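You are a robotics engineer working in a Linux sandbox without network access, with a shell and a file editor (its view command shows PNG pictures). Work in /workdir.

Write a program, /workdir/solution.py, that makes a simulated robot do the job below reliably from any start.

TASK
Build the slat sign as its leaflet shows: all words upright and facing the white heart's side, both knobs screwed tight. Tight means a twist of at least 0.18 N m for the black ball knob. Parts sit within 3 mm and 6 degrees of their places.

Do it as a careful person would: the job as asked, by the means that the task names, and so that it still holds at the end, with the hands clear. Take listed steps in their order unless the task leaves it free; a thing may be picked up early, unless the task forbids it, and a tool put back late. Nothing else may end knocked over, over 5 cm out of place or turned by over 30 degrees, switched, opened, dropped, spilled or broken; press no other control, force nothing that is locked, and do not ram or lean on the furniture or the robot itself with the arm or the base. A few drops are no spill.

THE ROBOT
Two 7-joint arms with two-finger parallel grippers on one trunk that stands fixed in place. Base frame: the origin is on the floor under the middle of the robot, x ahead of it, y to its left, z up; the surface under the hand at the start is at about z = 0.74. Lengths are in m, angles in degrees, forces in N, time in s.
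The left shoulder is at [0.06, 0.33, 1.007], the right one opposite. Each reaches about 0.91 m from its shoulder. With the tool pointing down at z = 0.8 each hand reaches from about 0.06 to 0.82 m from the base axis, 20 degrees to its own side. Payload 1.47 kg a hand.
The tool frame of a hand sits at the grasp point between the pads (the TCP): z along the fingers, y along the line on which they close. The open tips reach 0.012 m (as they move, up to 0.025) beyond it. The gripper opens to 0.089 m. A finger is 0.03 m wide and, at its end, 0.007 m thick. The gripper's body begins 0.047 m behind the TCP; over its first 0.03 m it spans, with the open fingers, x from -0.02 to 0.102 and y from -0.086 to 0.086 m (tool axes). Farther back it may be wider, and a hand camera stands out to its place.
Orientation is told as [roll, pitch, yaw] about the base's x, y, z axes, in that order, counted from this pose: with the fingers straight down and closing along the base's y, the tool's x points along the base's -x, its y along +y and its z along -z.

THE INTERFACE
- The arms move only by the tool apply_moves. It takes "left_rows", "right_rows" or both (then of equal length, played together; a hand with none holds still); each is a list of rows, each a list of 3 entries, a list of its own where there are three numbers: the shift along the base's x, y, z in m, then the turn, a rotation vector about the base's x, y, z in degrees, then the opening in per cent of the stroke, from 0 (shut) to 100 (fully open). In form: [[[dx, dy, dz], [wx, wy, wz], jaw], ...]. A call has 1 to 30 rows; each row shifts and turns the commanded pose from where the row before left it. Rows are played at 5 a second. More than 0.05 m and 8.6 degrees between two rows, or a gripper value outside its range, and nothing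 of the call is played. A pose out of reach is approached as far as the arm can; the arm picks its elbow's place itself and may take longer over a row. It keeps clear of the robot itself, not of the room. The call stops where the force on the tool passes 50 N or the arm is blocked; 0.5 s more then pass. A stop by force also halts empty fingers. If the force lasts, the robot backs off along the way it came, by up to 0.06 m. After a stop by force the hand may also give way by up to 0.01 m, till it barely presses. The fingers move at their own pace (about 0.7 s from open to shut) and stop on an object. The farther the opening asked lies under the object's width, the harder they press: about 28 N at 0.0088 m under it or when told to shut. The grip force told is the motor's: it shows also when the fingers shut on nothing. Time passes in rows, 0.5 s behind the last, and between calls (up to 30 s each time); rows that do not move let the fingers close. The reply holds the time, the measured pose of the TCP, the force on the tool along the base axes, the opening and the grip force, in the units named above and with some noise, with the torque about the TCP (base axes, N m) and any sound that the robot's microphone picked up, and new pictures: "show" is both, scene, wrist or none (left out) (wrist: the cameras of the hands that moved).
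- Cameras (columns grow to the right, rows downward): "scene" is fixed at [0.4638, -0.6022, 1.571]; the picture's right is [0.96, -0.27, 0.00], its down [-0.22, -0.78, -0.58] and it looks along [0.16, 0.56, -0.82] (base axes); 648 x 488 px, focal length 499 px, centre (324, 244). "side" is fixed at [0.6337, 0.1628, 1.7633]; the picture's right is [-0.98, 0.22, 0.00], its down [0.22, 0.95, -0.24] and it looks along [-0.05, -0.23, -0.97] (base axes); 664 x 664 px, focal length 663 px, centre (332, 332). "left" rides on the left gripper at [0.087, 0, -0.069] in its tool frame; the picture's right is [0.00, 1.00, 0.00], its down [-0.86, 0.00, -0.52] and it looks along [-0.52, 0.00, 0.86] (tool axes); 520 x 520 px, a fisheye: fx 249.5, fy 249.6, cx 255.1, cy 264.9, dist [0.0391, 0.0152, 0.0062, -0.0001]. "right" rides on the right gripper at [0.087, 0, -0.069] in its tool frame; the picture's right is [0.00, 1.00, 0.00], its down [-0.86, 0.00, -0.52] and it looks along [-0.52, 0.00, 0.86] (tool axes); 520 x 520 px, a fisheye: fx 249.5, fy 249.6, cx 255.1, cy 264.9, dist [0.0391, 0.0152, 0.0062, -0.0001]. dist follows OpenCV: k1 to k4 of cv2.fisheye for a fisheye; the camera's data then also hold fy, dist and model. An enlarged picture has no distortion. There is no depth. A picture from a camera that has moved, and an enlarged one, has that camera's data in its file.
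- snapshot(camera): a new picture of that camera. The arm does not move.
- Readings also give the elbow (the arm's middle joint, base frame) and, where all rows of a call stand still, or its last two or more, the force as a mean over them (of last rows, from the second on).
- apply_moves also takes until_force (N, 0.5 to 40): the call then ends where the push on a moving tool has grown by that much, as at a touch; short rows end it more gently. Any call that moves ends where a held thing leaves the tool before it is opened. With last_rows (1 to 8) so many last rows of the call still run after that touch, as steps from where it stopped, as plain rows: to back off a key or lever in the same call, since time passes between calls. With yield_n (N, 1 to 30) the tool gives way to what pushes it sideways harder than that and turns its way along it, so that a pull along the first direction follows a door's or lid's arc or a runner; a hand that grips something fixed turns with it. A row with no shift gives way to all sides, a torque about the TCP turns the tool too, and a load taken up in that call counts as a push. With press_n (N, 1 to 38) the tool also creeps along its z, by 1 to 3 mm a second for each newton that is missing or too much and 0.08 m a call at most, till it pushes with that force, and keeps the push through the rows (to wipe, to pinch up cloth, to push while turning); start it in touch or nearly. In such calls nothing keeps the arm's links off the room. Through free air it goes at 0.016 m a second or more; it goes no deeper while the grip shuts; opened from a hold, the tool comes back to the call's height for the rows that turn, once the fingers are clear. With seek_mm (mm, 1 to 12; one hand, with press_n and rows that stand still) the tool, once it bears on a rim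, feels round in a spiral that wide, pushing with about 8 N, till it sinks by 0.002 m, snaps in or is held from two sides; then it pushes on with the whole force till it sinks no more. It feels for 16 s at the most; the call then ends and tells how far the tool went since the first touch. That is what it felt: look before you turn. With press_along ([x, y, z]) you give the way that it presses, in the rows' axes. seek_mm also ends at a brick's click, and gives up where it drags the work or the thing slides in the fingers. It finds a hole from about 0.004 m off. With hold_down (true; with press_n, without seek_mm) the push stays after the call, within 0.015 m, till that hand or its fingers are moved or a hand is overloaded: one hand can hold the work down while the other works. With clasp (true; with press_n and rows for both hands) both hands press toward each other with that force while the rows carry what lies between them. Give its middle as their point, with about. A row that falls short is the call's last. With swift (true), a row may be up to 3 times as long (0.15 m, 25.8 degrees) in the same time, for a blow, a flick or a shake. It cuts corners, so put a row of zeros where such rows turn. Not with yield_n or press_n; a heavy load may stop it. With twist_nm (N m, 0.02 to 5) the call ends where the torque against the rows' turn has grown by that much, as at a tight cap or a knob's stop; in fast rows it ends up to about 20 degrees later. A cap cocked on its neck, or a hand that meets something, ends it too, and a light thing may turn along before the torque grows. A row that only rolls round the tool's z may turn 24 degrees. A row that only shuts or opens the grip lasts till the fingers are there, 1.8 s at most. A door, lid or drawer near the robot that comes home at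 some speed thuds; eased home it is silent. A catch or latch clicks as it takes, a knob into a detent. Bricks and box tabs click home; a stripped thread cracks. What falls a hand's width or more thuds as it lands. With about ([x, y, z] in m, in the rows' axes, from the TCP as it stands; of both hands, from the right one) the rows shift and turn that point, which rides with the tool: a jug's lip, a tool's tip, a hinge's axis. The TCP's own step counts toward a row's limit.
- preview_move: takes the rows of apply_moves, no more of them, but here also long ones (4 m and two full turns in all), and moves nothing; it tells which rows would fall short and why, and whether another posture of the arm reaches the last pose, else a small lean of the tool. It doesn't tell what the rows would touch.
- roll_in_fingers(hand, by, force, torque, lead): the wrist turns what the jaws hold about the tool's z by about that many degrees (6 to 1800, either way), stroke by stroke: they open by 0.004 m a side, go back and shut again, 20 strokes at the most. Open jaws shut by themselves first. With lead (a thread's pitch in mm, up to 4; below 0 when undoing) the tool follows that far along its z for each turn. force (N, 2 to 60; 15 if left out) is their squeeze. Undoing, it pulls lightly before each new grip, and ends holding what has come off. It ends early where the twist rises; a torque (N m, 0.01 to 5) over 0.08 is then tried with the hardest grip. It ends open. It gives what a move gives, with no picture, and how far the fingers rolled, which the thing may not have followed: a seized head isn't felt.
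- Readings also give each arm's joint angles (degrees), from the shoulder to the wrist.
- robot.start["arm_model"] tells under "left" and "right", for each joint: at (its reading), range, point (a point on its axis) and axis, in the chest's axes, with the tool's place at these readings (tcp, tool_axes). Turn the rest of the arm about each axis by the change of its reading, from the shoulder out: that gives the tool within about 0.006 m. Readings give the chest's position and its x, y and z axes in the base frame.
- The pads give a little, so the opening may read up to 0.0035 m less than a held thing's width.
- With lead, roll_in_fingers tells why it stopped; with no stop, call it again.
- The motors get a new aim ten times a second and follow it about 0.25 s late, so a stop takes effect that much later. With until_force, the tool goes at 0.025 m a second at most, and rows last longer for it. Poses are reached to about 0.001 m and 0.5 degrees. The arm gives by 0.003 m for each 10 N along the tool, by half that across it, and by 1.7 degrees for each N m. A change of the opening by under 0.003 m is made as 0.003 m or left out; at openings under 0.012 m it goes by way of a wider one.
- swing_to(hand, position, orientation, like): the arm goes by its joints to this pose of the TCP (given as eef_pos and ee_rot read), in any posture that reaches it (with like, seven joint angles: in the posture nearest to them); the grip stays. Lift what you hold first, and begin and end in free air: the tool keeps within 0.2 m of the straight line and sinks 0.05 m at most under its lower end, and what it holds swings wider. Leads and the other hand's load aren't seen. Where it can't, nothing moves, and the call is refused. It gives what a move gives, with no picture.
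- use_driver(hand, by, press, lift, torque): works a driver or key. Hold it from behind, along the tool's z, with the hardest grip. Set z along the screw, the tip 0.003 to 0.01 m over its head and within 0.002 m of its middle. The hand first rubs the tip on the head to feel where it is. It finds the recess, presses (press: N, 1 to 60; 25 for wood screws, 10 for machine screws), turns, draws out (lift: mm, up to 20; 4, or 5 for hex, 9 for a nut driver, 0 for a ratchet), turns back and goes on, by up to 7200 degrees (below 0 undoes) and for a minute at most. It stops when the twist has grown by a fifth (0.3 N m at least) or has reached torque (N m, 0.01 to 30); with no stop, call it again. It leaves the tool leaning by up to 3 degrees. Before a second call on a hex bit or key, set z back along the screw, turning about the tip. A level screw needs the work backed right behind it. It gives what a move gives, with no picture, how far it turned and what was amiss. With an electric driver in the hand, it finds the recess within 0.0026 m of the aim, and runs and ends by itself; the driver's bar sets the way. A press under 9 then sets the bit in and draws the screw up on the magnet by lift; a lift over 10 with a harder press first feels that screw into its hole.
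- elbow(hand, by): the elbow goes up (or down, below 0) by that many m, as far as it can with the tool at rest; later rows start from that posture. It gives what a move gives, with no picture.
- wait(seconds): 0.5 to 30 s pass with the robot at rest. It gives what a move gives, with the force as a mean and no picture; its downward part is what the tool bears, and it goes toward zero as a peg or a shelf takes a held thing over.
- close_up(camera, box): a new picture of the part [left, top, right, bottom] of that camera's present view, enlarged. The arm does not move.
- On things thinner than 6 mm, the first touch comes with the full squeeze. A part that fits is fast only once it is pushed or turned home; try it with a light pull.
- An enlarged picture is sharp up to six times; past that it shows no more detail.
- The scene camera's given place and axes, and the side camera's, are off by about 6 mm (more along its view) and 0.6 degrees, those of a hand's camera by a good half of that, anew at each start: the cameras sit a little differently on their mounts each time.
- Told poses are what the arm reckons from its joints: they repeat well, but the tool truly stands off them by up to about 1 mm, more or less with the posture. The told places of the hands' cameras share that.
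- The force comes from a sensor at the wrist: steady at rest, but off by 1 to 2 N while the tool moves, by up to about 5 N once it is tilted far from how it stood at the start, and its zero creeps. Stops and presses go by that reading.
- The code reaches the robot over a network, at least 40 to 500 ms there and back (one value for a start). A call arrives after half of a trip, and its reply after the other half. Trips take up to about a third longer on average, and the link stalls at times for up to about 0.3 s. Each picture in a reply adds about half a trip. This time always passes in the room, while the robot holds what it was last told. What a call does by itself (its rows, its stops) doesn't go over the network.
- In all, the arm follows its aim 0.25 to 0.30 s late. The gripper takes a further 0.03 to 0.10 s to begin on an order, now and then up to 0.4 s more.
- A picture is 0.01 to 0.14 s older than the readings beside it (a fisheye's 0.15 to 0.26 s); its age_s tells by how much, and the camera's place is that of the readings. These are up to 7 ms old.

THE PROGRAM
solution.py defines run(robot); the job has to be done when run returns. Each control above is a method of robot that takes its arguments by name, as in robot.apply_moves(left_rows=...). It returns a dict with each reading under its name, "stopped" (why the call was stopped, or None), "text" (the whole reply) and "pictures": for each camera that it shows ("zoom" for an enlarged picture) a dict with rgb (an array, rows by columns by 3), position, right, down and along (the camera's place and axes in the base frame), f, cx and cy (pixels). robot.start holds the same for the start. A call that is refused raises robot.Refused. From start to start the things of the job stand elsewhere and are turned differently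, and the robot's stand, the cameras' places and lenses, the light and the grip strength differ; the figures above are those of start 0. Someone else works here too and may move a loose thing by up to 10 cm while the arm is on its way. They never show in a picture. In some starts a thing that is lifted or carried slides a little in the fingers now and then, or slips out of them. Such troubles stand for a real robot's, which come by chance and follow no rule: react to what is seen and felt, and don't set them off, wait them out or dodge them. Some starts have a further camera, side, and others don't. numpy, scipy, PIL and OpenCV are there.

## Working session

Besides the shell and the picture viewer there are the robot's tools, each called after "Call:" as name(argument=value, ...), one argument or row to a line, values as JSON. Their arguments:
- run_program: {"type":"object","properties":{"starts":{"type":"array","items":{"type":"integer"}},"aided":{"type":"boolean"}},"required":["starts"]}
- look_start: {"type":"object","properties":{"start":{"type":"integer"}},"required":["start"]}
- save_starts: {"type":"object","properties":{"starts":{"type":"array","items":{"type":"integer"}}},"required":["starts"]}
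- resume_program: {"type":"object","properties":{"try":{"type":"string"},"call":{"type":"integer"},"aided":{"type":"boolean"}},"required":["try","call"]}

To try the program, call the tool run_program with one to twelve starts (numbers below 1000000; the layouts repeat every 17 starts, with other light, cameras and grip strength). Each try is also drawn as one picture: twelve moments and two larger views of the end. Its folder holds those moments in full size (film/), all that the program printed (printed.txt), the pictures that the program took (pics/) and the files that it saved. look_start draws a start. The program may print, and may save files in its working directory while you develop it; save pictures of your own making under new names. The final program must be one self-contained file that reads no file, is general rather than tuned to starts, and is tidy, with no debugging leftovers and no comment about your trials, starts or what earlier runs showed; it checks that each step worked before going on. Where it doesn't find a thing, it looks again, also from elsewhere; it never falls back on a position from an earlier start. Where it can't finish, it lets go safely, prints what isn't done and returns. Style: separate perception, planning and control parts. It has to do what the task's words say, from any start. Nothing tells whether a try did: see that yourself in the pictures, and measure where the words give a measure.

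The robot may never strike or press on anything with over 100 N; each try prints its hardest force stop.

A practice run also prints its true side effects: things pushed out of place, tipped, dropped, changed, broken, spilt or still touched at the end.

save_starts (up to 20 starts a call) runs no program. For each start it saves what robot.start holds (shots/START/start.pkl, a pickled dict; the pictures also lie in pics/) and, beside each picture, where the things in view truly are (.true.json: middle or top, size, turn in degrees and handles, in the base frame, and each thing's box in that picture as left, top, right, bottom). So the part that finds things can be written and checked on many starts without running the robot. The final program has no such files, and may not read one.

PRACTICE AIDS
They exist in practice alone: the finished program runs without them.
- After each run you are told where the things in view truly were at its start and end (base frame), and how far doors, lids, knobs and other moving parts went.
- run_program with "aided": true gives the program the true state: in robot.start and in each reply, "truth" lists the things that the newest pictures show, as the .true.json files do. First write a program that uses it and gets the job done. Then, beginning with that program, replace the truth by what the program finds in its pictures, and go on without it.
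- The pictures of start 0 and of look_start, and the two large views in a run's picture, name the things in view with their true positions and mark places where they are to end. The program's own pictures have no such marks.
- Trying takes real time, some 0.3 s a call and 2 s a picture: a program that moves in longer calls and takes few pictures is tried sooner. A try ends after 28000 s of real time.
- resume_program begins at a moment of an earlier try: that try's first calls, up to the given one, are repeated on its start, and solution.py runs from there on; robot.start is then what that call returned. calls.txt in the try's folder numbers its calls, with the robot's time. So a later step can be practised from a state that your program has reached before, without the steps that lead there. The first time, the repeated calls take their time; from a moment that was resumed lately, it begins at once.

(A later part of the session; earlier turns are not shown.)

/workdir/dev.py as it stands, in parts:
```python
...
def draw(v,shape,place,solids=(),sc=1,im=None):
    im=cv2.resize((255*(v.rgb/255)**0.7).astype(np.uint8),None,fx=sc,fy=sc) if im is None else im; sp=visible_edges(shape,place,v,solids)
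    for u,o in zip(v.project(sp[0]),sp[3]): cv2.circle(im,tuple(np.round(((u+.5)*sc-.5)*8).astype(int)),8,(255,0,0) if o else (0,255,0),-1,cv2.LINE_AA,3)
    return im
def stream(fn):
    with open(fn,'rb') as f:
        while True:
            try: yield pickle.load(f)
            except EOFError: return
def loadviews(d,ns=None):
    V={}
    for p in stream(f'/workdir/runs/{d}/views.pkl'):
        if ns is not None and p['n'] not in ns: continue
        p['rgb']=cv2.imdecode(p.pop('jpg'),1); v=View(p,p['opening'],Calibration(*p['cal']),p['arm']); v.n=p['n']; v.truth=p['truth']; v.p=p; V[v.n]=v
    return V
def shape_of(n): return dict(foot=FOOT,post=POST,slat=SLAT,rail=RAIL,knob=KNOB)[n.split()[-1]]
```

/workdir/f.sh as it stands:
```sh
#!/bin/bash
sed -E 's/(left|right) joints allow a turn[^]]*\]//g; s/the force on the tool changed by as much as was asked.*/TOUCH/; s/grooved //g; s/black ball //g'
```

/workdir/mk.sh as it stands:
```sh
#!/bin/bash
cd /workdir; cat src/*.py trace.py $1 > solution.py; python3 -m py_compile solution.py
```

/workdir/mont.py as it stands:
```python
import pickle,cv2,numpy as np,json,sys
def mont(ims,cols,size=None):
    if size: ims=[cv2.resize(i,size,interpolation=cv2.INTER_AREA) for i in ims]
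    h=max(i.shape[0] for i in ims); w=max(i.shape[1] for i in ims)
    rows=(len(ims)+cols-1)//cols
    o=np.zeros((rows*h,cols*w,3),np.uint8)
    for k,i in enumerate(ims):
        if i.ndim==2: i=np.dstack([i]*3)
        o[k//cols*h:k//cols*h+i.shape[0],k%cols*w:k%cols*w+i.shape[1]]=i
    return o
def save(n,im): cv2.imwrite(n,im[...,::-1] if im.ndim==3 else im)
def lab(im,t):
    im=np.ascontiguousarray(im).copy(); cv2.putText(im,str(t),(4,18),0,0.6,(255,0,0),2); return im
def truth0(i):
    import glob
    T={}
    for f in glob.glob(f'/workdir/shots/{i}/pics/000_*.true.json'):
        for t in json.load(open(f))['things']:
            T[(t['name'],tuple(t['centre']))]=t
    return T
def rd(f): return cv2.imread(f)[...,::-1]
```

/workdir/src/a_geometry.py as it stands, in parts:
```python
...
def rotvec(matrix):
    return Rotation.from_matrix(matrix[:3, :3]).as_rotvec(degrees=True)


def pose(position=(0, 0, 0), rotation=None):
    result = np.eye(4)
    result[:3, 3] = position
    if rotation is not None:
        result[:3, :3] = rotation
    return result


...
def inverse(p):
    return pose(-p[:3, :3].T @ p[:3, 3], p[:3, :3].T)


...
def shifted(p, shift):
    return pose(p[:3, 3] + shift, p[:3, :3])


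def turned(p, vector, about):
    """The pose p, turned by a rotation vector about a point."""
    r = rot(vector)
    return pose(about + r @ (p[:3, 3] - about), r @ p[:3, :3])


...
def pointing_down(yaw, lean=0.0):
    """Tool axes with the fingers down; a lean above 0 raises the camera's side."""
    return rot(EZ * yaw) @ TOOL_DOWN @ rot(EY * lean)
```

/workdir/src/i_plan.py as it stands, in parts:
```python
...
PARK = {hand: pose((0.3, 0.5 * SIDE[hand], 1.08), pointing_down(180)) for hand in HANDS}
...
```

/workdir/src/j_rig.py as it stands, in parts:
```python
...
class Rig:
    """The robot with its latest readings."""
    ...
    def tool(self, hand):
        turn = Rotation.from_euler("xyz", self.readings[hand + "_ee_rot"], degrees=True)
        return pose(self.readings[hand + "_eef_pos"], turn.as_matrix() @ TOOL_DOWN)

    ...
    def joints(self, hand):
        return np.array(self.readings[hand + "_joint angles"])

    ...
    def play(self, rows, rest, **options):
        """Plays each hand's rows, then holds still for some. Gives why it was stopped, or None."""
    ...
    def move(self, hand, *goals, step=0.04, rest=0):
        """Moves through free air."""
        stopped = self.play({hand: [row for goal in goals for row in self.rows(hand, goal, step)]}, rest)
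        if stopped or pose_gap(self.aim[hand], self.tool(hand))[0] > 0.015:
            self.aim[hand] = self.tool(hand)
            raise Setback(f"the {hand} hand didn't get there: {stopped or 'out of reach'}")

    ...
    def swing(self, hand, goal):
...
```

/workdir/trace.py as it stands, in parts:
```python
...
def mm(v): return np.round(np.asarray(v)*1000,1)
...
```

View /workdir/runs/010_start1/film.png

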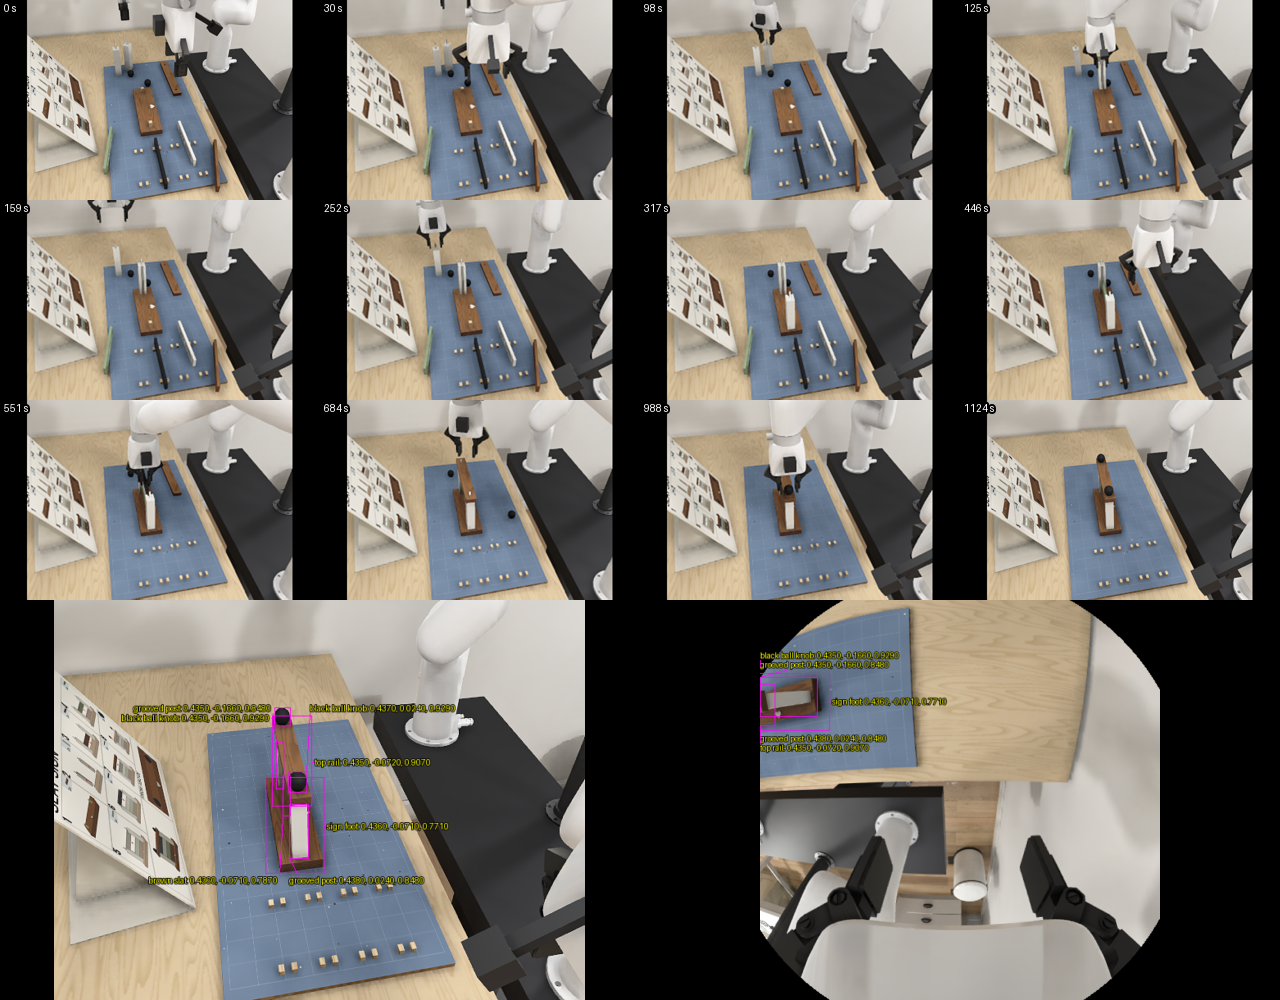

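```bash
cd /workdir && cat > s.py <<'E'
import re,sys,numpy as np,glob
# compact anomaly summary of runs
def show(d):
    print('#####',d.split('/')[-1]); cur=''
    try: L=open(d+'/out.txt').read().split('\n')
    except FileNotFoundError: return
    for l in L:
        if l.startswith(('   #','      home')):
            if 'STOP' in l and 'changed by as much' not in l and 'twist at the wrist' not in l: print(l[:40],l[l.index('STOP'):][:150])
            continue
        m=re.search(r'(\w+) #\d+ (.*?) \[.* y(\S+) T(\S+) .*o(\S+) d(\S+) f(\S+) (?:\| err \[(.*)\] yaw (\S+) tilt (\S+))?',l)
        if m:
            w,n,y,T,o,d_,f,e,ty,tt=m.groups()
            e=np.abs(np.array(e.split(),float)+(0,0,2)).max() if e else 0
            if e>(5 if w=='found' else 3) or float(o)<0.62 or float(f)<0.62: print(re.sub(r'\s+',' ',l)[:150])
        elif l.startswith('=='): print(l.split(' t ')[0][3:].replace(' ','')[:9]+'@'+l.split()[-3].split('.')[0],end=' ')
        elif l.startswith('   tap'):
            if not l.startswith('   tap [0. 0. 0.]'): print('T',l.split()[-1],end=' ')
            elif float(l.split()[-1])<2.3: print('T0',l.split()[-1],end=' ')
        elif l.startswith('   seated'):
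            a=l.split()
            if float(a[-3])>2.5 or float(a[-2])>4 or (a[-1]!='False' and float(a[-1])<0.6): print(l)
        elif l.startswith('word'):
            if max(map(float,re.findall(r'[\d.]+',l)))<0.65: print(l)
        elif l.startswith(('calib','post var','knob var','      in hand')) or not l: pass
        else: print(l[:200])
for a in sys.argv[1:]:
    for d in sorted(glob.glob(f'/workdir/runs/{a}'),key=lambda s:int(s.split('start')[-1])): show(d)
E
python3 s.py 010_start0 010_start2 010_start12
```

```text
##### 010_start0
foot@39 firstpost@81 secondpos@136 T 4.2 T 1.6 T 2.9 T 3.2 T 3.0 T 3.7 T 2.9 T 1.5 T 1.7 T 3.4 T 7.3 brownslat@305  held #212 brown slat [590.6 -66.5 937.6] y115.7 T1.2 ch 1.2mm 1.3deg o0.74 d0.71 f0.96 | err [-0.4 0.5 1.6] yaw 116.0 tilt 0
greenslat@371 whiteslat@435 blackslat@497 rail@557  refit #361 first post [ 632.6 -153.3 855.3] y113.3 T2.1 ch 8.7mm 2.5deg o0.57 d0.41 f0.93 | err [ 0.6 -1.3 7.3] yaw 115.0 tilt 0
 refit #361 second post [547.7 16. 845. ] y-58.8 T2.7 ch 7.8mm 4.5deg o0.81 d0.66 f0.44 | err [-1.3 -3. -3. ] yaw -64.0 tilt 0
T 4.5 T 2.5 T 3.8 T 3.8 T 3.6 T 2.3 T 4.0 T 4.5 T 2.0 T 4.0  refit #426 foot [592.6 -65.7 772.8] y115.4 T0.0 ch 1.4mm 1.3deg o0.84 d0.69 f0.95 | err [1.6 1.3 1.8] yaw 116.0 tilt 0
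 refit #426 second post [556.9 16.7 851.4] y-77.6 T4.5 ch 1.9mm 14.6deg o0.54 d0.37 f0.44 | err [ 6.9 -2.3 3.4] yaw -64.0 tilt 0
T0 1.6 T 2.1 T 1.7 T 1.9 T 1.7 T 2.0 T 1.7 T 2.0 T 1.8 T 1.6 T 1.8 the rail doesn't go in; looking again
 found #524 foot [592.1 -67.1 768.2] y116.2 T0.0 o0.69 d0.37 f0.54 | err [ 1.1 -0.1 -2.8] yaw 116.0 tilt 0
rail@858 ##### 010_start2
foot@48 firstpost@91 secondpos@156 T 1.6 T 7.0 brownslat@247 greenslat@322 whiteslat@396 blackslat@471 rail@541 firstknob@618  refit #348 first post [430.7 -50.3 847.8] y-55.1 T0.2 ch 0.0mm 0.0deg o0.00 d0.00 f0.00 | err [-0.3 0.7 -0.2] yaw -55.0 tilt 0
 refit #370 first knob [ 539.4 -206.8 926.9] y35.0 T0.0 ch 1.6mm 0.0deg o0.00 d0.00 f0.00 | err [-0.6 0.2 -2.1] yaw -70.0 tilt 0
the first knob doesn't sit in its place; looking again
 found #402 second knob [151.1 342.1 754.2] y0.0 T0.0 o0.32 d0.21 f0.94 | err [-388.9 549.1 -174.8] yaw -70.0 tilt 0
firstknob@899  refit #426 first post [430. -50.2 845.1] y-54.9 T0.0 ch 0.0mm 0.0deg o0.00 d0.00 f0.00 | err [-1. 0.8 -2.9] yaw -55.0 tilt 0
 refit #426 second post [ 539.4 -205.9 841.9] y122.4 T0.1 ch 3.2mm 2.7deg o0.91 d0.62 f0.98 | err [-0.6 1.1 -6.1] yaw 122.0 tilt 0
T0 -9.2 T -9.3 T -9.0 T -9.1 T -9.1 T -9.0 T -9.0 T -9.0 T -9.2  refit #481 first post [429.8 -49.2 844.9] y-54.8 T0.0 ch 0.0mm 0.0deg o0.00 d0.00 f0.00 | err [-1.2 0.8 -3.1] yaw -55.0 tilt 0
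 refit #481 second post [ 539.5 -204.7 840.2] y122.3 T0.1 ch 1.6mm 0.3deg o0.90 d0.64 f0.97 | err [-0.5 1.3 -7.8] yaw 122.0 tilt 0
the right hand didn't get there: out of reach; looking again
Not done: the right hand didn't get there: out of reach
##### 010_start12
foot@40 firstpost@90 T 2.5 T 7.5 secondpos@169 T 2.6 T 7.5 brownslat@242 greenslat@314 whiteslat@385 blackslat@448 rail@511 firstknob@572 secondkno@806  refit #401 first post [325. 39.9 848.5] y-6.0 T0.1 ch 0.0mm 0.0deg o0.00 d0.00 f0.00 | err [ 0. -0.1 0.5] yaw -6.0 tilt 0
 refit #423 second knob [514.6 28.8 928. ] y86.8 T0.0 ch 1.6mm 0.1deg o0.00 d0.00 f0.00 | err [-0.4 -0.2 -1. ] yaw -131.0 tilt 0
the second knob doesn't sit in its place; looking again
 found #455 foot [420.2 32.9 769.8] y176.3 T0.0 ch 0.0mm 0.0deg o0.59 d0.36 f0.70 | err [ 0.2 -1.1 -1.2] yaw -3.0 tilt 0
 found #455 second knob [ 156. -450.2 734.5] y0.0 T0.0 o0.40 d0.32 f0.92 | err [-169. -490.2 -194.5] yaw -90.0 tilt 0
secondkno@1071 the second knob isn't in sight; looking again
 found #487 foot [419.8 33.6 770.9] y177.1 T0.0 ch 0.0mm 0.0deg o0.58 d0.31 f0.71 | err [-0.2 -0.4 -0.1] yaw -3.0 tilt 0
 found #487 second knob [ 153.1 -445.9 753.1] y0.0 T0.0 o0.32 d0.22 f0.96 | err [-171.9 -485.9 -175.9] yaw -90.0 tilt 0
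secondkno@1117 the second knob isn't in sight; looking again
 found #519 foot [420.1 34.6 770.6] y-2.9 T0.0 ch 0.0mm 0.0deg o0.61 d0.39 f0.70 | err [ 0.1 0.6 -0.4] yaw -3.0 tilt 0
 found #519 second knob [ 141.6 -449.4 737.4] y0.0 T0.0 o0.36 d0.25 f1.00 | err [-183.4 -489.4 -191.6] yaw -90.0 tilt 0
secondkno@1163 the second knob isn't in sight; looking again
 found #551 foot [420.3 33. 769.9] y176.4 T0.0 ch 0.0mm 0.0deg o0.61 d0.37 f0.71 | err [ 0.3 -1. -1.1] yaw -3.0 tilt 0
 found #551 second knob [ 155.5 -450.3 734.5] y0.0 T0.0 o0.43 d0.33 f0.93 | err [-169.5 -490.3 -194.5] yaw -90.0 tilt 0
Not done: the second knob isn't in place
```

View /workdir/runs/010_start2/film.png

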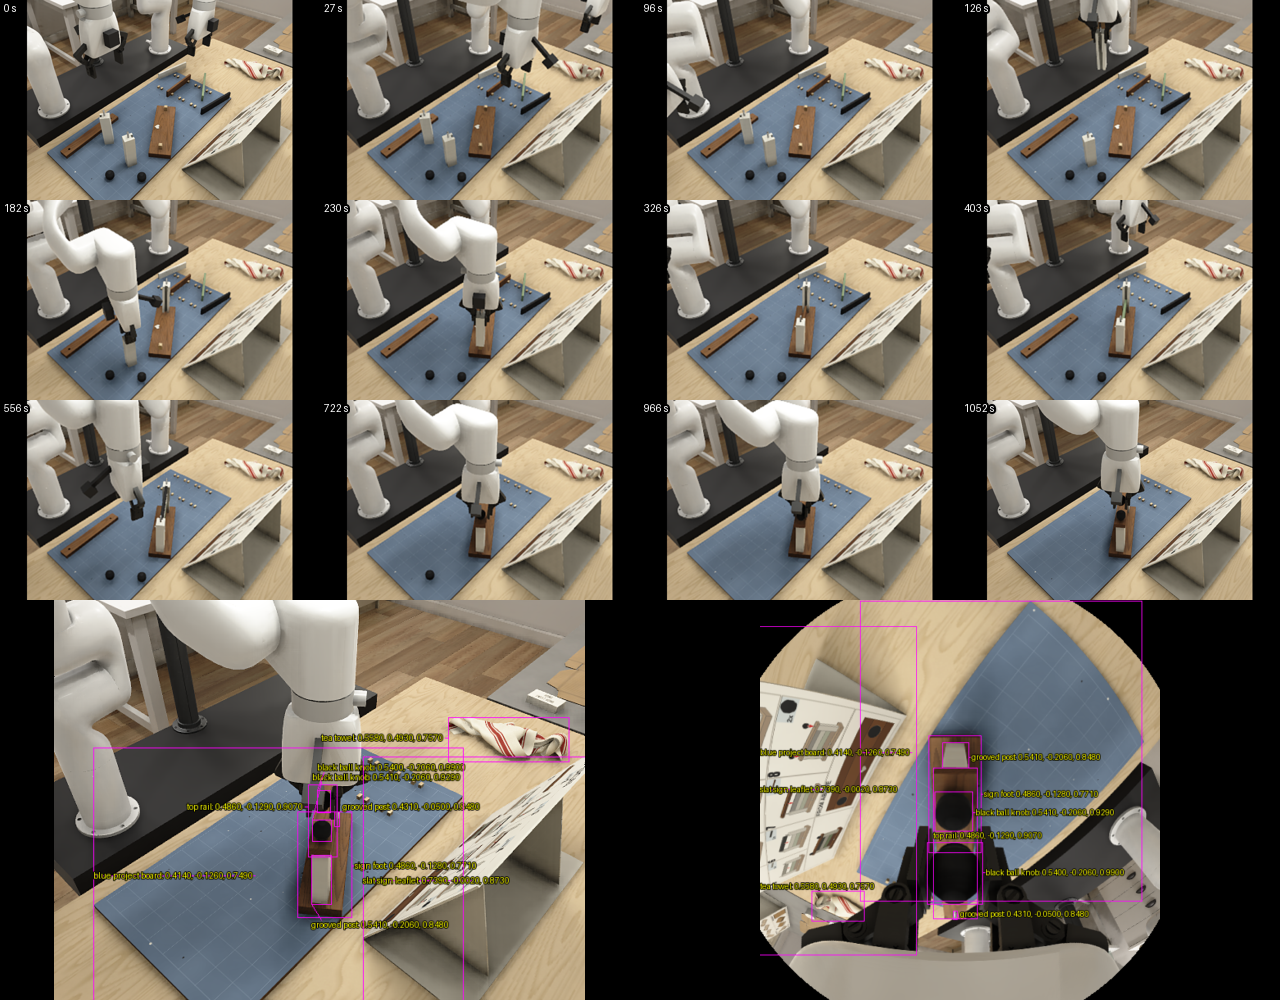

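```bash
cd /workdir && cat > vf.py <<'E'
from dev import *
# usage: vf.py run n1,n2,... [size]: shows the views just before the fits at call numbers, with the fits drawn
d=sys.argv[1]; ns=list(map(int,sys.argv[2].split(','))); size=int(sys.argv[3]) if len(sys.argv)>3 else 520
F=list(stream(f'runs/{d}/fits.pkl')); allv=[p['n'] for p in stream(f'runs/{d}/views.pkl')]; fn=sorted({f[0] for f in F}); ims=[]
for n in ns:
    prev=max([m for m in fn if m<n]+[0]); V=loadviews(d,[k for k in allv if prev<k<=n][-4:])
    for v in V.values():
        im=None
        for f in F:
            if f[0]==n: im=draw(v,shape_of(f[2]),f[4],sc=size/v.rgb.shape[0],im=im)
        ims.append(lab(im,v.n))
save('v/a.png',mont(ims,min(len(ims),1560//size)))
E
grep -A6 'second post t' runs/010_start0/out.txt | head -0; sed -n '/== second post/,/== brown/p' runs/010_start0/out.txt | ./f.sh | grep -v home | cut -c1-170 | head -40; python3 vf.py 010_start0 361,426
```

```text
== second post t 136.5 real 238
   #82 t138 swing r  [ 675.2 -137.  1014.4] [0.0, 0.0, -112.5] F[0.1, -1.0, 0.4] M0.0 w88.9  
   #83 t139 apply r  [ 675.5 -136.6 1014.8] [0.0, 0.0, -112.5] F[0.3, -0.4, 0.4] M-0.01 w88.9  
   #85 t142 swing r  [ 483.9 -374.9 1015. ] [-0.1, -0.1, 157.7] F[0.2, -0.3, -0.1] M0.0 w88.9  
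   #86 t145 apply r  [ 483.9 -374.8 1014.9] [-0.1, -0.1, 157.7] F[0.1, -0.3, 0.3] M0.0 w88.9  
post variants [  84.  -23. -102.]
  exam #87 second post [ 636.5 -232.6  824.4] y178.2 T0.0 ch 0.5mm 178.7deg o0.64 d0.49 f0.92 | err [-0.5 -1.6 -1.6] yaw 180.0 tilt 0
   #88 t148 swing r  [ 637.1 -232.4 1009.9] [-0.1, 0.0, 88.1] F[0.4, -0.6, 0.6] M0.01 w88.9  
   #89 t150 apply r  [ 636.5 -232.6  908.1] [-0.1, 0.0, 88.1] F[0.5, -0.4, 0.7] M-0.01 w43.7  
  refit #90 second post [ 636.5 -231.6  824.4] y179.3 T0.0 ch 1.0mm 1.1deg o0.95 d0.79 f1.00 | err [-0.5 -0.6 -1.6] yaw 180.0 tilt 0
   #91 t151 apply r  [ 636.2 -231.3  903.2] [-0.1, 0.0, 89.2] F[0.2, -0.1, 0.4] M0.0 w43.7  
   #92 t154 apply r {'until_force': 6} [ 636.6 -231.7  868.3] [-0.1, 0.0, 89.1] F[0.1, -0.5, 0.5] M0.0 w43.7  
   #93 t155 apply r  [ 636.6 -231.7  868.5] [-0.1, 0.0, 89.1] F[0.0, -0.4, 0.6] M0.0 w32.0  
   #94 t156 apply r  [ 636.2 -231.9  888.4] [-0.1, 0.0, 89.1] F[0.2, -0.1, -0.2] M-0.01 w32.0  
   #95 t159 apply r  [ 636.  -231.9 1105.3] [-0.1, 0.0, 89.1] F[0.1, -0.3, 0.2] M0.0 w32.0  
   #96 t162 swing r  [ 520.1   82.3 1106.1] [0.1, 0.0, -154.3] F[0.0, -0.4, 0.2] M-0.01 w32.0  
   #97 t163 apply r  [ 520.1   82.2 1106. ] [0.1, 0.0, -154.5] F[0.1, -0.3, 0.2] M-0.01 w32.0  
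   #99 t164 swing r  [ 612.   -42.  1106.2] [0.1, 0.0, -154.5] F[0.3, -0.4, -0.2] M0.0 w32.0  
   #100 t166 apply r  [ 611.4  -41.7 1106.3] [0.1, 0.0, -154.4] F[0.3, -0.4, 0.2] M0.0 w32.0  
  refit #101 foot [591.  -68.  769.4] y115.5 T0.0 ch 0.4mm 0.1deg o0.98 d0.84 f0.97 | err [ 0.  -1.  -1.6] yaw 116.0 tilt 0
  refit #101 first post [ 631.6 -153.4  846.2] y115.1 T0.1 ch 0.4mm 0.1deg o0.94 d0.87 f0.86 | err [-0.4 -1.4 -1.8] yaw 115.0 tilt 0
   #102 t167 swing r  [ 549.8   18.  1106.4] [0.1, 0.0, -154.4] F[0.4, -0.4, -0.1] M0.01 w32.0  
   #103 t171 apply r  [550.1  17.6 933.3] [0.1, 0.0, -154.5] F[0.1, -0.5, 0.0] M-0.01 w32.0  
  held #104 second post [550.   17.4 888.4] y-64.2 T0.3 ch 0.6mm 0.4deg o0.88 d0.70 f0.98 | err [-1.  -1.6 -2.6] yaw -64.0 tilt 0
      in hand [ 0.  -0.1 -0.5][0.2 0.2 0.3] [78.0, 79.0]
   #105 t173 apply r  [550.4  17.8 917.2] [0.1, 0.0, -155.0] F[0.3, -0.3, -0.1] M0.0 w32.0  
   #106 t175 apply r  [551.   18.9 918. ] [0.5, -0.4, -154.5] F[0.2, -0.3, 0.2] M0.0 w32.0  
   #107 t176 apply r  [550.3  18.2 918.7] [0.1, 0.0, -155.0] F[0.2, -0.2, -0.2] M0.0 w32.0  
   #108 t179 apply r {'until_force': 3} [549.7  18.1 910.8] [0.1, -0.2, -155.0] F[-0.2, -0.5, 0.3] M0.0 w32.0 STOP stopped in row 11 (right hand): TOUCH
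   tap [0. 0. 0.] sunk 3.2
   #109 t180 apply r  [549.9  17.9 915. ] [0.1, 0.0, -155.0] F[0.1, -0.5, -0.2] M-0.01 w32.0  
   #110 t181 apply r  [549.9  17.9 917.9] [0.1, 0.0, -155.0] F[0.3, -0.4, 0.2] M0.0 w32.0  
   #111 t183 apply r  [550.4  18.9 918.8] [-0.2, -0.4, -154.5] F[0.1, -0.4, -0.1] M-0.01 w32.0  
   #112 t185 apply r  [549.9  18.1 918. ] [0.5, -0.4, -155.0] F[-0.2, -0.3, -0.3] M0.0 w32.0  
   #113 t187 apply r {'until_force': 3} [550.   18.  909.9] [0.4, -0.4, -154.9] F[-0.1, -0.2, -0.4] M0.0 w32.0 STOP stopped in row 11 (right hand): TOUCH
   tap [0.  0.7 0. ] sunk 4.2
   #114 t188 apply r  [549.8  17.7 914.2] [0.5, -0.4, -155.0] F[0.2, -0.5, 0.1] M-0.01 w32.0  
   #115 t190 apply r  [551.2  18.5 918.6] [0.1, 0.0, -154.5] F[-0.1, -0.3, -0.1] M0.0 w32.0  
   #116 t192 apply r  [551.3  18.6 918.5] [0.5, -0.3, -155.0] F[0.1, -0.4, -0.2] M-0.01 w32.0  
   #117 t193 apply r  [551.4  18.9 917.8] [0.1, 0.0, -155.0] F[-0.2, -0.3, -0.1] M-0.01 w32.0  
```

View /workdir/v/a.png

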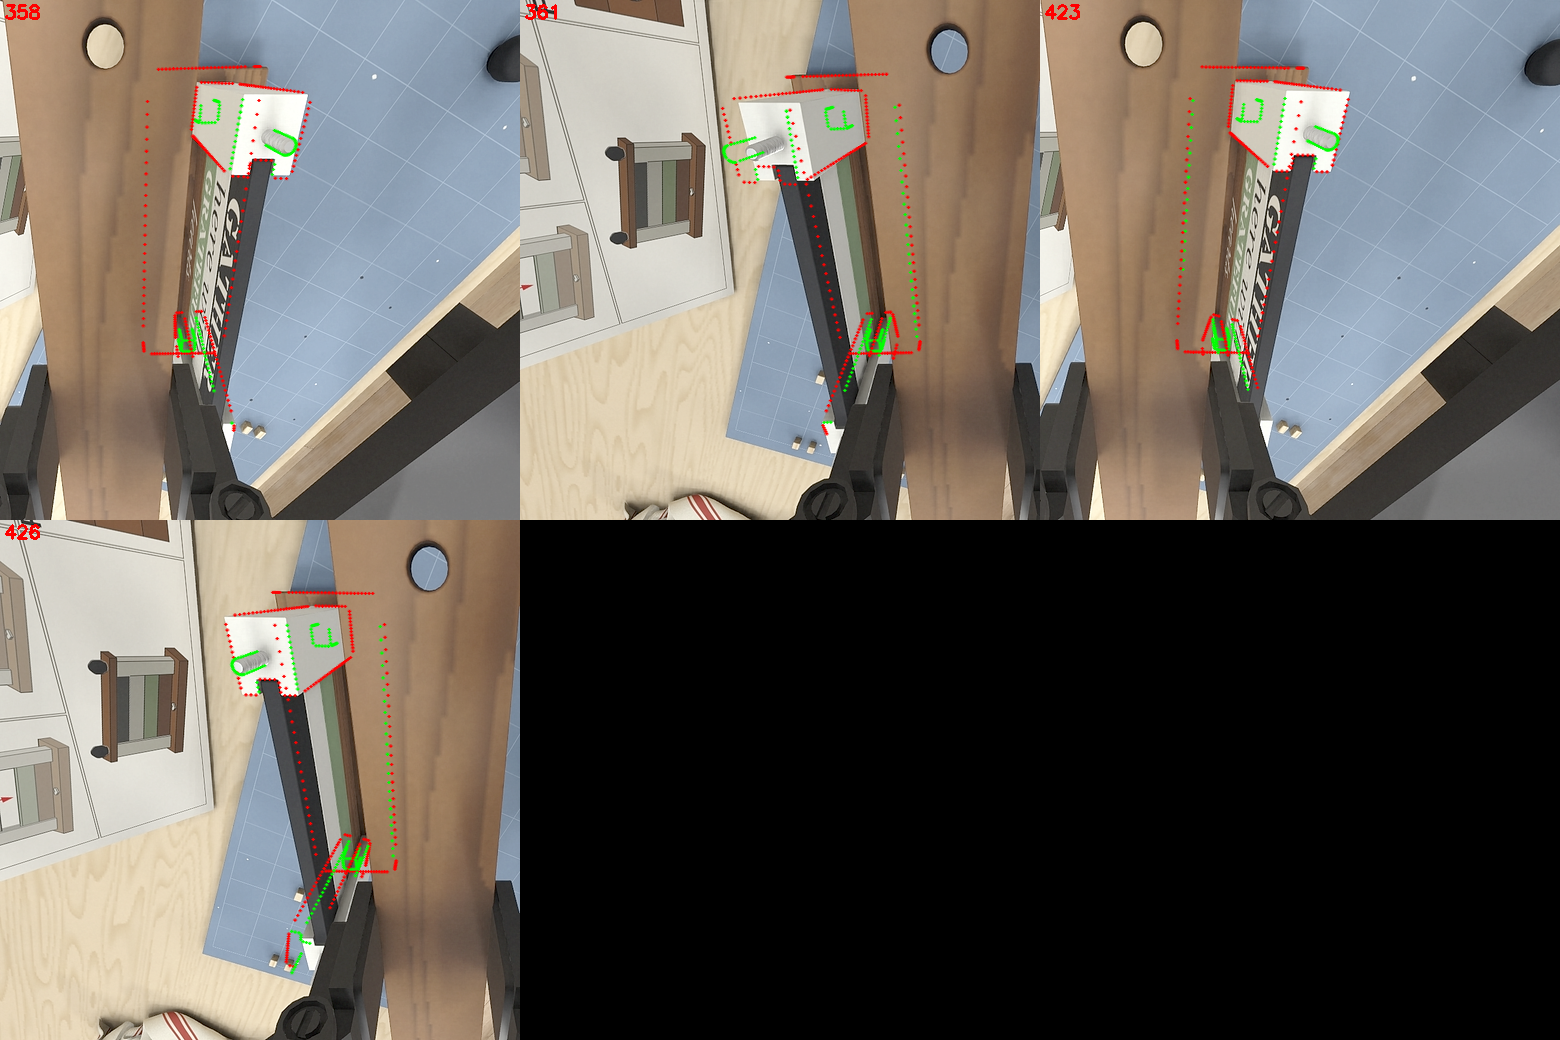

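```bash
cd /workdir && python3 - <<'E'
import re,glob,numpy as np
for d in sorted(glob.glob('runs/010_*')):
    L=open(d+'/out.txt').read().split('\n'); seq=[];cur=[]
    for l in L:
        if l.startswith('      home'): cur.append(tuple(map(float,l.split()[1:])))
        elif 'until_force' in l and cur: seq.append(cur);cur=[]
    print(d,seq[:14])
E
sed -n '/== first post/,/== brown/p' runs/010_start12/out.txt | ./f.sh | grep -A12 'in hand' | cut -c1-150 ; grep -h -B1 -A3 'roll_' runs/010_start1/out.txt | ./f.sh| cut -c1-330 | head -12
```

```text
runs/010_start0 [[(0.88, 0.17), (0.34, 0.17)], [(1.12, 0.29), (0.67, 0.48)], [(0.31, 0.29), (1.14, 0.52)], [(0.53, 0.37), (0.41, 0.39)], [(0.31, 0.52), (0.41, 0.39)], [(0.6, 0.37), (0.52, 0.39)], [(0.6, 0.34), (0.52, 0.21)], [(0.56, 0.16), (0.62, 0.35)], [(0.67, 0.28), (0.33, 0.26)], [(0.46, 0.33), (0.83, 0.33)], [(0.52, 0.21), (0.43, 0.21)], [(0.22, 0.29), (0.17, 0.21)], [(0.24, 0.3), (0.44, 0.32)], [(1.12, 0.31), (0.52, 0.31)]]
runs/010_start1 [[(0.44, 0.25), (0.56, 0.27)], [(0.51, 0.26), (1.02, 0.27)], [(0.57, 0.32), (0.35, 0.27)], [(0.46, 0.27), (0.2, 0.51)], [(0.55, 0.04), (0.55, 0.04)], [(0.36, 0.24), (0.63, 0.22)], [(0.15, 0.14)], [(0.21, 0.14)], [(0.25, 0.3), (0.31, 0.43)], [(0.43, 0.17), (0.43, 0.17)]]
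runs/010_start12 [[(0.42, 0.3), (0.4, 0.44)], [(0.64, 0.55), (0.21, 0.34)], [(0.58, 0.45), (0.63, 0.54)], [(0.56, 0.19), (0.9, 0.33)], [(0.72, 0.19), (0.28, 0.33)], [(0.6, 0.28), (0.49, 0.54)], [(0.31, 0.32), (0.26, 0.42)], [(0.46, 0.17), (0.46, 0.17)], [(0.8, 0.15), (0.68, 0.15)], [(0.77, 0.14), (0.76, 0.14)], [(0.69, 0.24), (0.54, 0.28)], [(0.46, 0.23), (0.13, 0.31)], [(0.34, 0.25), (0.12, 0.43)]]
runs/010_start2 [[(0.51, 0.19), (0.68, 0.19)], [(0.4, 0.18), (0.46, 0.18)], [(0.43, 0.25), (0.2, 0.32)], [(0.79, 0.32), (1.18, 0.25)], [(0.67, 0.15), (0.35, 0.15)], [(0.62, 0.25), (0.37, 0.47)], [(0.99, 0.34), (0.4, 0.52)], [(0.73, 0.23), (0.77, 0.32)], [(0.75, 0.32), (0.66, 0.4)], [(0.47, 0.22), (0.46, 0.32)], [(13.91, 1.19), (4.82, 0.5)], [(5.49, 0.4), (4.45, 0.79)], [(4.92, 0.51), (4.73, 0.42)], [(4.98, 0.43), (4.58, 0.52)]]
      in hand [-0.7 -0.2 -0.4][ 0.3  0.2 -0. ] [64.0, 64.0]
   #70 t134 apply r  [324.4  40.8 918.9] [0.0, 0.1, 176.9] F[-0.2, -0.2, -0.5] M0.0 w26.0  
      home 0.42 0.3
   #71 t136 apply r  [324.4  41.  918.8] [0.7, 0.3, 176.9] F[0.0, 0.0, -0.7] M0.0 w26.0  
      home 0.4 0.44
   #72 t137 apply r  [323.4  41.1 918.6] [0.0, 0.1, 176.9] F[-0.2, 0.0, -0.6] M-0.01 w26.0  
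   #73 t140 apply r {'until_force': 3} [323.7  40.7 911.9] [0.0, 0.2, 176.9] F[-0.1, -0.4, -0.4] M0.0 w26.0 STOP stopped in row 10 (right hand): TOUCH
   tap [0. 0. 0.] sunk 2.7
   #74 t140 apply r  [323.6  40.7 916.2] [0.0, 0.1, 176.9] F[-0.2, 0.0, -0.8] M-0.01 w26.0  
   #75 t142 apply r  [324.4  41.9 919.1] [0.6, 0.3, 177.4] F[-0.3, 0.0, -0.5] M-0.01 w26.0  
      home 0.64 0.55
   #76 t144 apply r  [324.3  41.5 918.7] [0.0, 0.1, 176.8] F[-0.1, -0.1, -0.7] M0.0 w26.0  
      home 0.21 0.34
--
      in hand [0.5 0.2 0.2][-0.6 -0.   1.5] [76.0, 76.0]
   #117 t207 apply r  [514.7  31.3 918.1] [0.4, 0.1, 175.4] F[-0.1, 0.0, -0.5] M0.0 w26.0  
      home 0.56 0.19
   #118 t209 apply r  [514.2  30.7 919.2] [0.8, -0.2, 175.4] F[-0.4, -0.4, -0.3] M-0.01 w26.0  
      home 0.9 0.33
   #119 t210 apply r  [514.   31.7 917.9] [0.4, 0.1, 175.4] F[-0.2, -0.3, -0.6] M-0.01 w26.0  
   #120 t213 apply r {'until_force': 3} [514.3  30.7 911.4] [0.5, 0.1, 175.4] F[-0.1, -0.5, 0.5] M-0.01 w26.0 STOP stopped in row 9 (right hand): TOUC
   tap [0. 0. 0.] sunk 3.0
   #121 t214 apply r  [514.2  30.8 915.5] [0.4, 0.1, 175.4] F[0.0, 0.2, -0.7] M-0.01 w26.0  
   #122 t215 apply r  [514.   32.2 918.8] [0.4, 0.1, 175.4] F[0.0, -0.1, -0.9] M-0.02 w26.0  
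      home 0.72 0.19
   #123 t217 apply r  [514.3  32.  918.3] [0.8, -0.2, 175.4] F[-0.1, 0.1, -0.8] M-0.02 w26.0  
      home 0.28 0.33
   tap [0. 0. 0.] sunk 3.3
   #411 t774 roll_ r {'by': 720, 'force': 20, 'torque': 0.25, 'lead': 1.0} [ 434.5 -165.5  948.9] [0.6, 0.3, 89.6] F[0.4, -0.1, 0.5] M0.01 w42.0  fingers rolled: 720.0 strokes: 5
   #412 t775 apply r  [ 435.1 -165.7  949. ] [-0.5, 0.0, 89.6] F[0.4, -0.4, 0.8] M0.02 w42.0  
   #413 t825 roll_ r {'by': 720, 'force': 20, 'torque': 0.25, 'lead': 1.0} [ 433.4 -165.2  947.2] [0.2, 0.6, 89.5] F[0.5, -0.2, 0.5] M0.01 w41.5  fingers rolled: 720.0 strokes: 5
   #414 t825 apply r  [ 434.5 -165.4  947.3] [-0.4, 0.2, 89.4] F[0.4, -0.3, 0.6] M0.02 w41.5  
   #415 t875 roll_ r {'by': 720, 'force': 20, 'torque': 0.25, 'lead': 1.0} [ 433.7 -165.2  945.2] [0.2, 0.6, 89.2] F[0.2, -0.2, 0.6] M0.01 w41.5  fingers rolled: 720.0 strokes: 5
   #416 t875 apply r  [ 434.6 -165.4  945.4] [-0.4, 0.2, 89.2] F[0.4, -0.2, 0.4] M0.01 w41.5  
   #417 t888 roll_ r {'by': 720, 'force': 20, 'torque': 0.25, 'lead': 1.0} [ 434.3 -165.6  945.5] [-0.1, 0.1, 59.4] F[0.5, -0.1, 0.5] M0.01 w41.5 STOP the twist at the wrist rose to the torque asked for fingers rolled: 20.0 strokes: 2
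   #418 t890 apply r  [ 433.8 -165.9  985.2] [-0.1, 0.0, 59.4] F[0.5, -0.1, 0.3] M0.01 w41.5  
   #419 t890 apply r  [ 433.7 -166.  1009.9] [-0.1, 0.0, 59.4] F[0.5, 0.0, 0.2] M0.0 w41.5  
   #420 t893 swing r  [ 623.8   16.  1015.1] [0.2, 0.2, 89.9] F[0.5, 0.1, 0.7] M0.01 w41.5  
--
```

```bash
cd /workdir && python3 - <<'E'
import re,glob,numpy as np
from scipy.spatial.transform import Rotation as R
np.set_printoptions(suppress=True,linewidth=200)
for d in sorted(glob.glob('runs/010_*')):
    L=open(d+'/out.txt').read().split('\n'); P=[];E=[]
    for a,b in zip(L,L[1:]):
        if b.startswith('      home'):
            m=re.findall(r'\[([^\]]*)\]',a); P.append(np.array(m[0].split(),float)); E.append(np.array(m[1].split(','),float))
    P=np.array(P);E=np.array(E); rv=R.from_euler('xyz',E,degrees=True).as_rotvec(degrees=True)
    print(d,len(P),'pos coherence',np.abs(np.exp(2j*np.pi*P).mean(0)).round(2),'euler',np.abs(np.exp(2j*np.pi*E/0.5).mean(0)).round(2),'rotvec',np.abs(np.exp(2j*np.pi*rv/0.5).mean(0)).round(2))
E
sed -n 100,120p runs/010_start0/calls.txt | cut -c1-260
```

```text
runs/010_start0 80 pos coherence [0.17 0.04 0.04] euler [0.17 0.04 0.24] rotvec [0.06 0.05 0.24]
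runs/010_start1 18 pos coherence [0.25 0.1  0.24] euler [0.48 0.2  0.19] rotvec [0.24 0.32 0.17]
runs/010_start12 26 pos coherence [0.21 0.15 0.06] euler [0.03 0.18 0.43] rotvec [0.38 0.04 0.44]
runs/010_start2 38 pos coherence [0.23 0.22 0.19] euler [0.13 0.14 0.15] rotvec [0.18 0.06 0.15]
100 165.7 s apply_moves
101 165.8 s close_up
102 167.3 s swing_to
103 170.7 s apply_moves
104 170.8 s close_up
105 173.1 s apply_moves
106 174.8 s apply_moves
107 176.3 s apply_moves
108 179.1 s apply_moves
109 179.9 s apply_moves
110 181.4 s apply_moves
111 183.1 s apply_moves
112 184.6 s apply_moves
113 187.4 s apply_moves
114 188.2 s apply_moves
115 190.0 s apply_moves
116 191.6 s apply_moves
117 193.1 s apply_moves
118 195.5 s apply_moves
119 196.3 s apply_moves
120 197.9 s apply_moves
```

```bash
cd /workdir && cat > x7.py <<'E'

def run(robot):
    sys.stdout = open("out.txt", "w", buffering=1)
    global trace_call
    trace_call=lambda *a:None
    rig=Rig(robot); h='right'
    rig.swing('left',PARK['left'])
    rig.swing(h,pose((0.55,0.018,1.0),pointing_down(-154.4)))
    rig.play({h:[]},5); base=rig.tool(h); A=rig.aim[h].copy()
    def rep(tag):
        t=rig.tool(h); print(tag,np.round((rig.aim[h][:3,3]-A[:3,3])*1000,2),rotvec(rig.aim[h]@inverse(A)).round(2),mm(t[:3,3]-A[:3,3]),rotvec(t@inverse(A)).round(1),rig.joints(h))
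    for ax in (0,2):
        for i in range(12):
            rig.move(h,shifted(rig.aim[h],np.eye(3)[ax]*0.0002),rest=4); rep('s')
    for ax in (0,2):
        for i in range(12):
            rig.move(h,turned(rig.aim[h],np.eye(3)[ax]*0.1,rig.aim[h][:3,3]),rest=4); rep('r')
E
./mk.sh x7.py
```

```text
(no output)
```

Call:
run_program(
  starts=[0],
  aided=true,
)

```text
start 0: the program ran to its end; ended at 85 s after 53 calls; force stops 0; side effects: none; picture: runs/011_start0/film.png
truly, at the start (base frame, m): sign foot middle [0.592, -0.068, 0.771], turned 116.0 degrees; grooved post middle [0.632, -0.393, 0.826], turned 75.0 degrees; grooved post middle [0.637, -0.231, 0.826], turned 180.0 degrees; brown slat middle [0.491, 0.257, 0.765], turned 85.0 degrees; green slat middle [0.575, 0.178, 0.765], turned -89.0 degrees; white slat middle [0.405, 0.007, 0.765], turned -144.0 degrees; black slat middle [0.647, 0.179, 0.765], turned 76.0 degrees; top rail middle [0.39, -0.259, 0.756], turned -87.0 degrees; black ball knob middle [0.457, -0.268, 0.764], turned -111.0 degrees; black ball knob middle [0.525, -0.341, 0.764], turned -110.0 degrees; blue project board middle [0.503, -0.068, 0.749], turned -89.0 degrees
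truly, at the end (base frame, m): sign foot middle [0.592, -0.068, 0.771], turned 116.0 degrees; grooved post middle [0.632, -0.393, 0.826], turned 75.0 degrees; grooved post middle [0.637, -0.231, 0.826], turned 180.0 degrees; brown slat middle [0.491, 0.257, 0.765], turned 85.0 degrees; green slat middle [0.575, 0.178, 0.765], turned -89.0 degrees; white slat middle [0.405, 0.007, 0.765], turned -144.0 degrees; black slat middle [0.647, 0.179, 0.765], turned 76.0 degrees; top rail middle [0.39, -0.259, 0.756], turned -87.0 degrees; black ball knob middle [0.457, -0.268, 0.764], turned -111.0 degrees; black ball knob middle [0.525, -0.341, 0.764], turned -110.0 degrees; blue project board middle [0.503, -0.068, 0.749], turned -89.0 degrees; slat sign leaflet middle [0.836, -0.124, 0.873], turned -76.0 degrees
```

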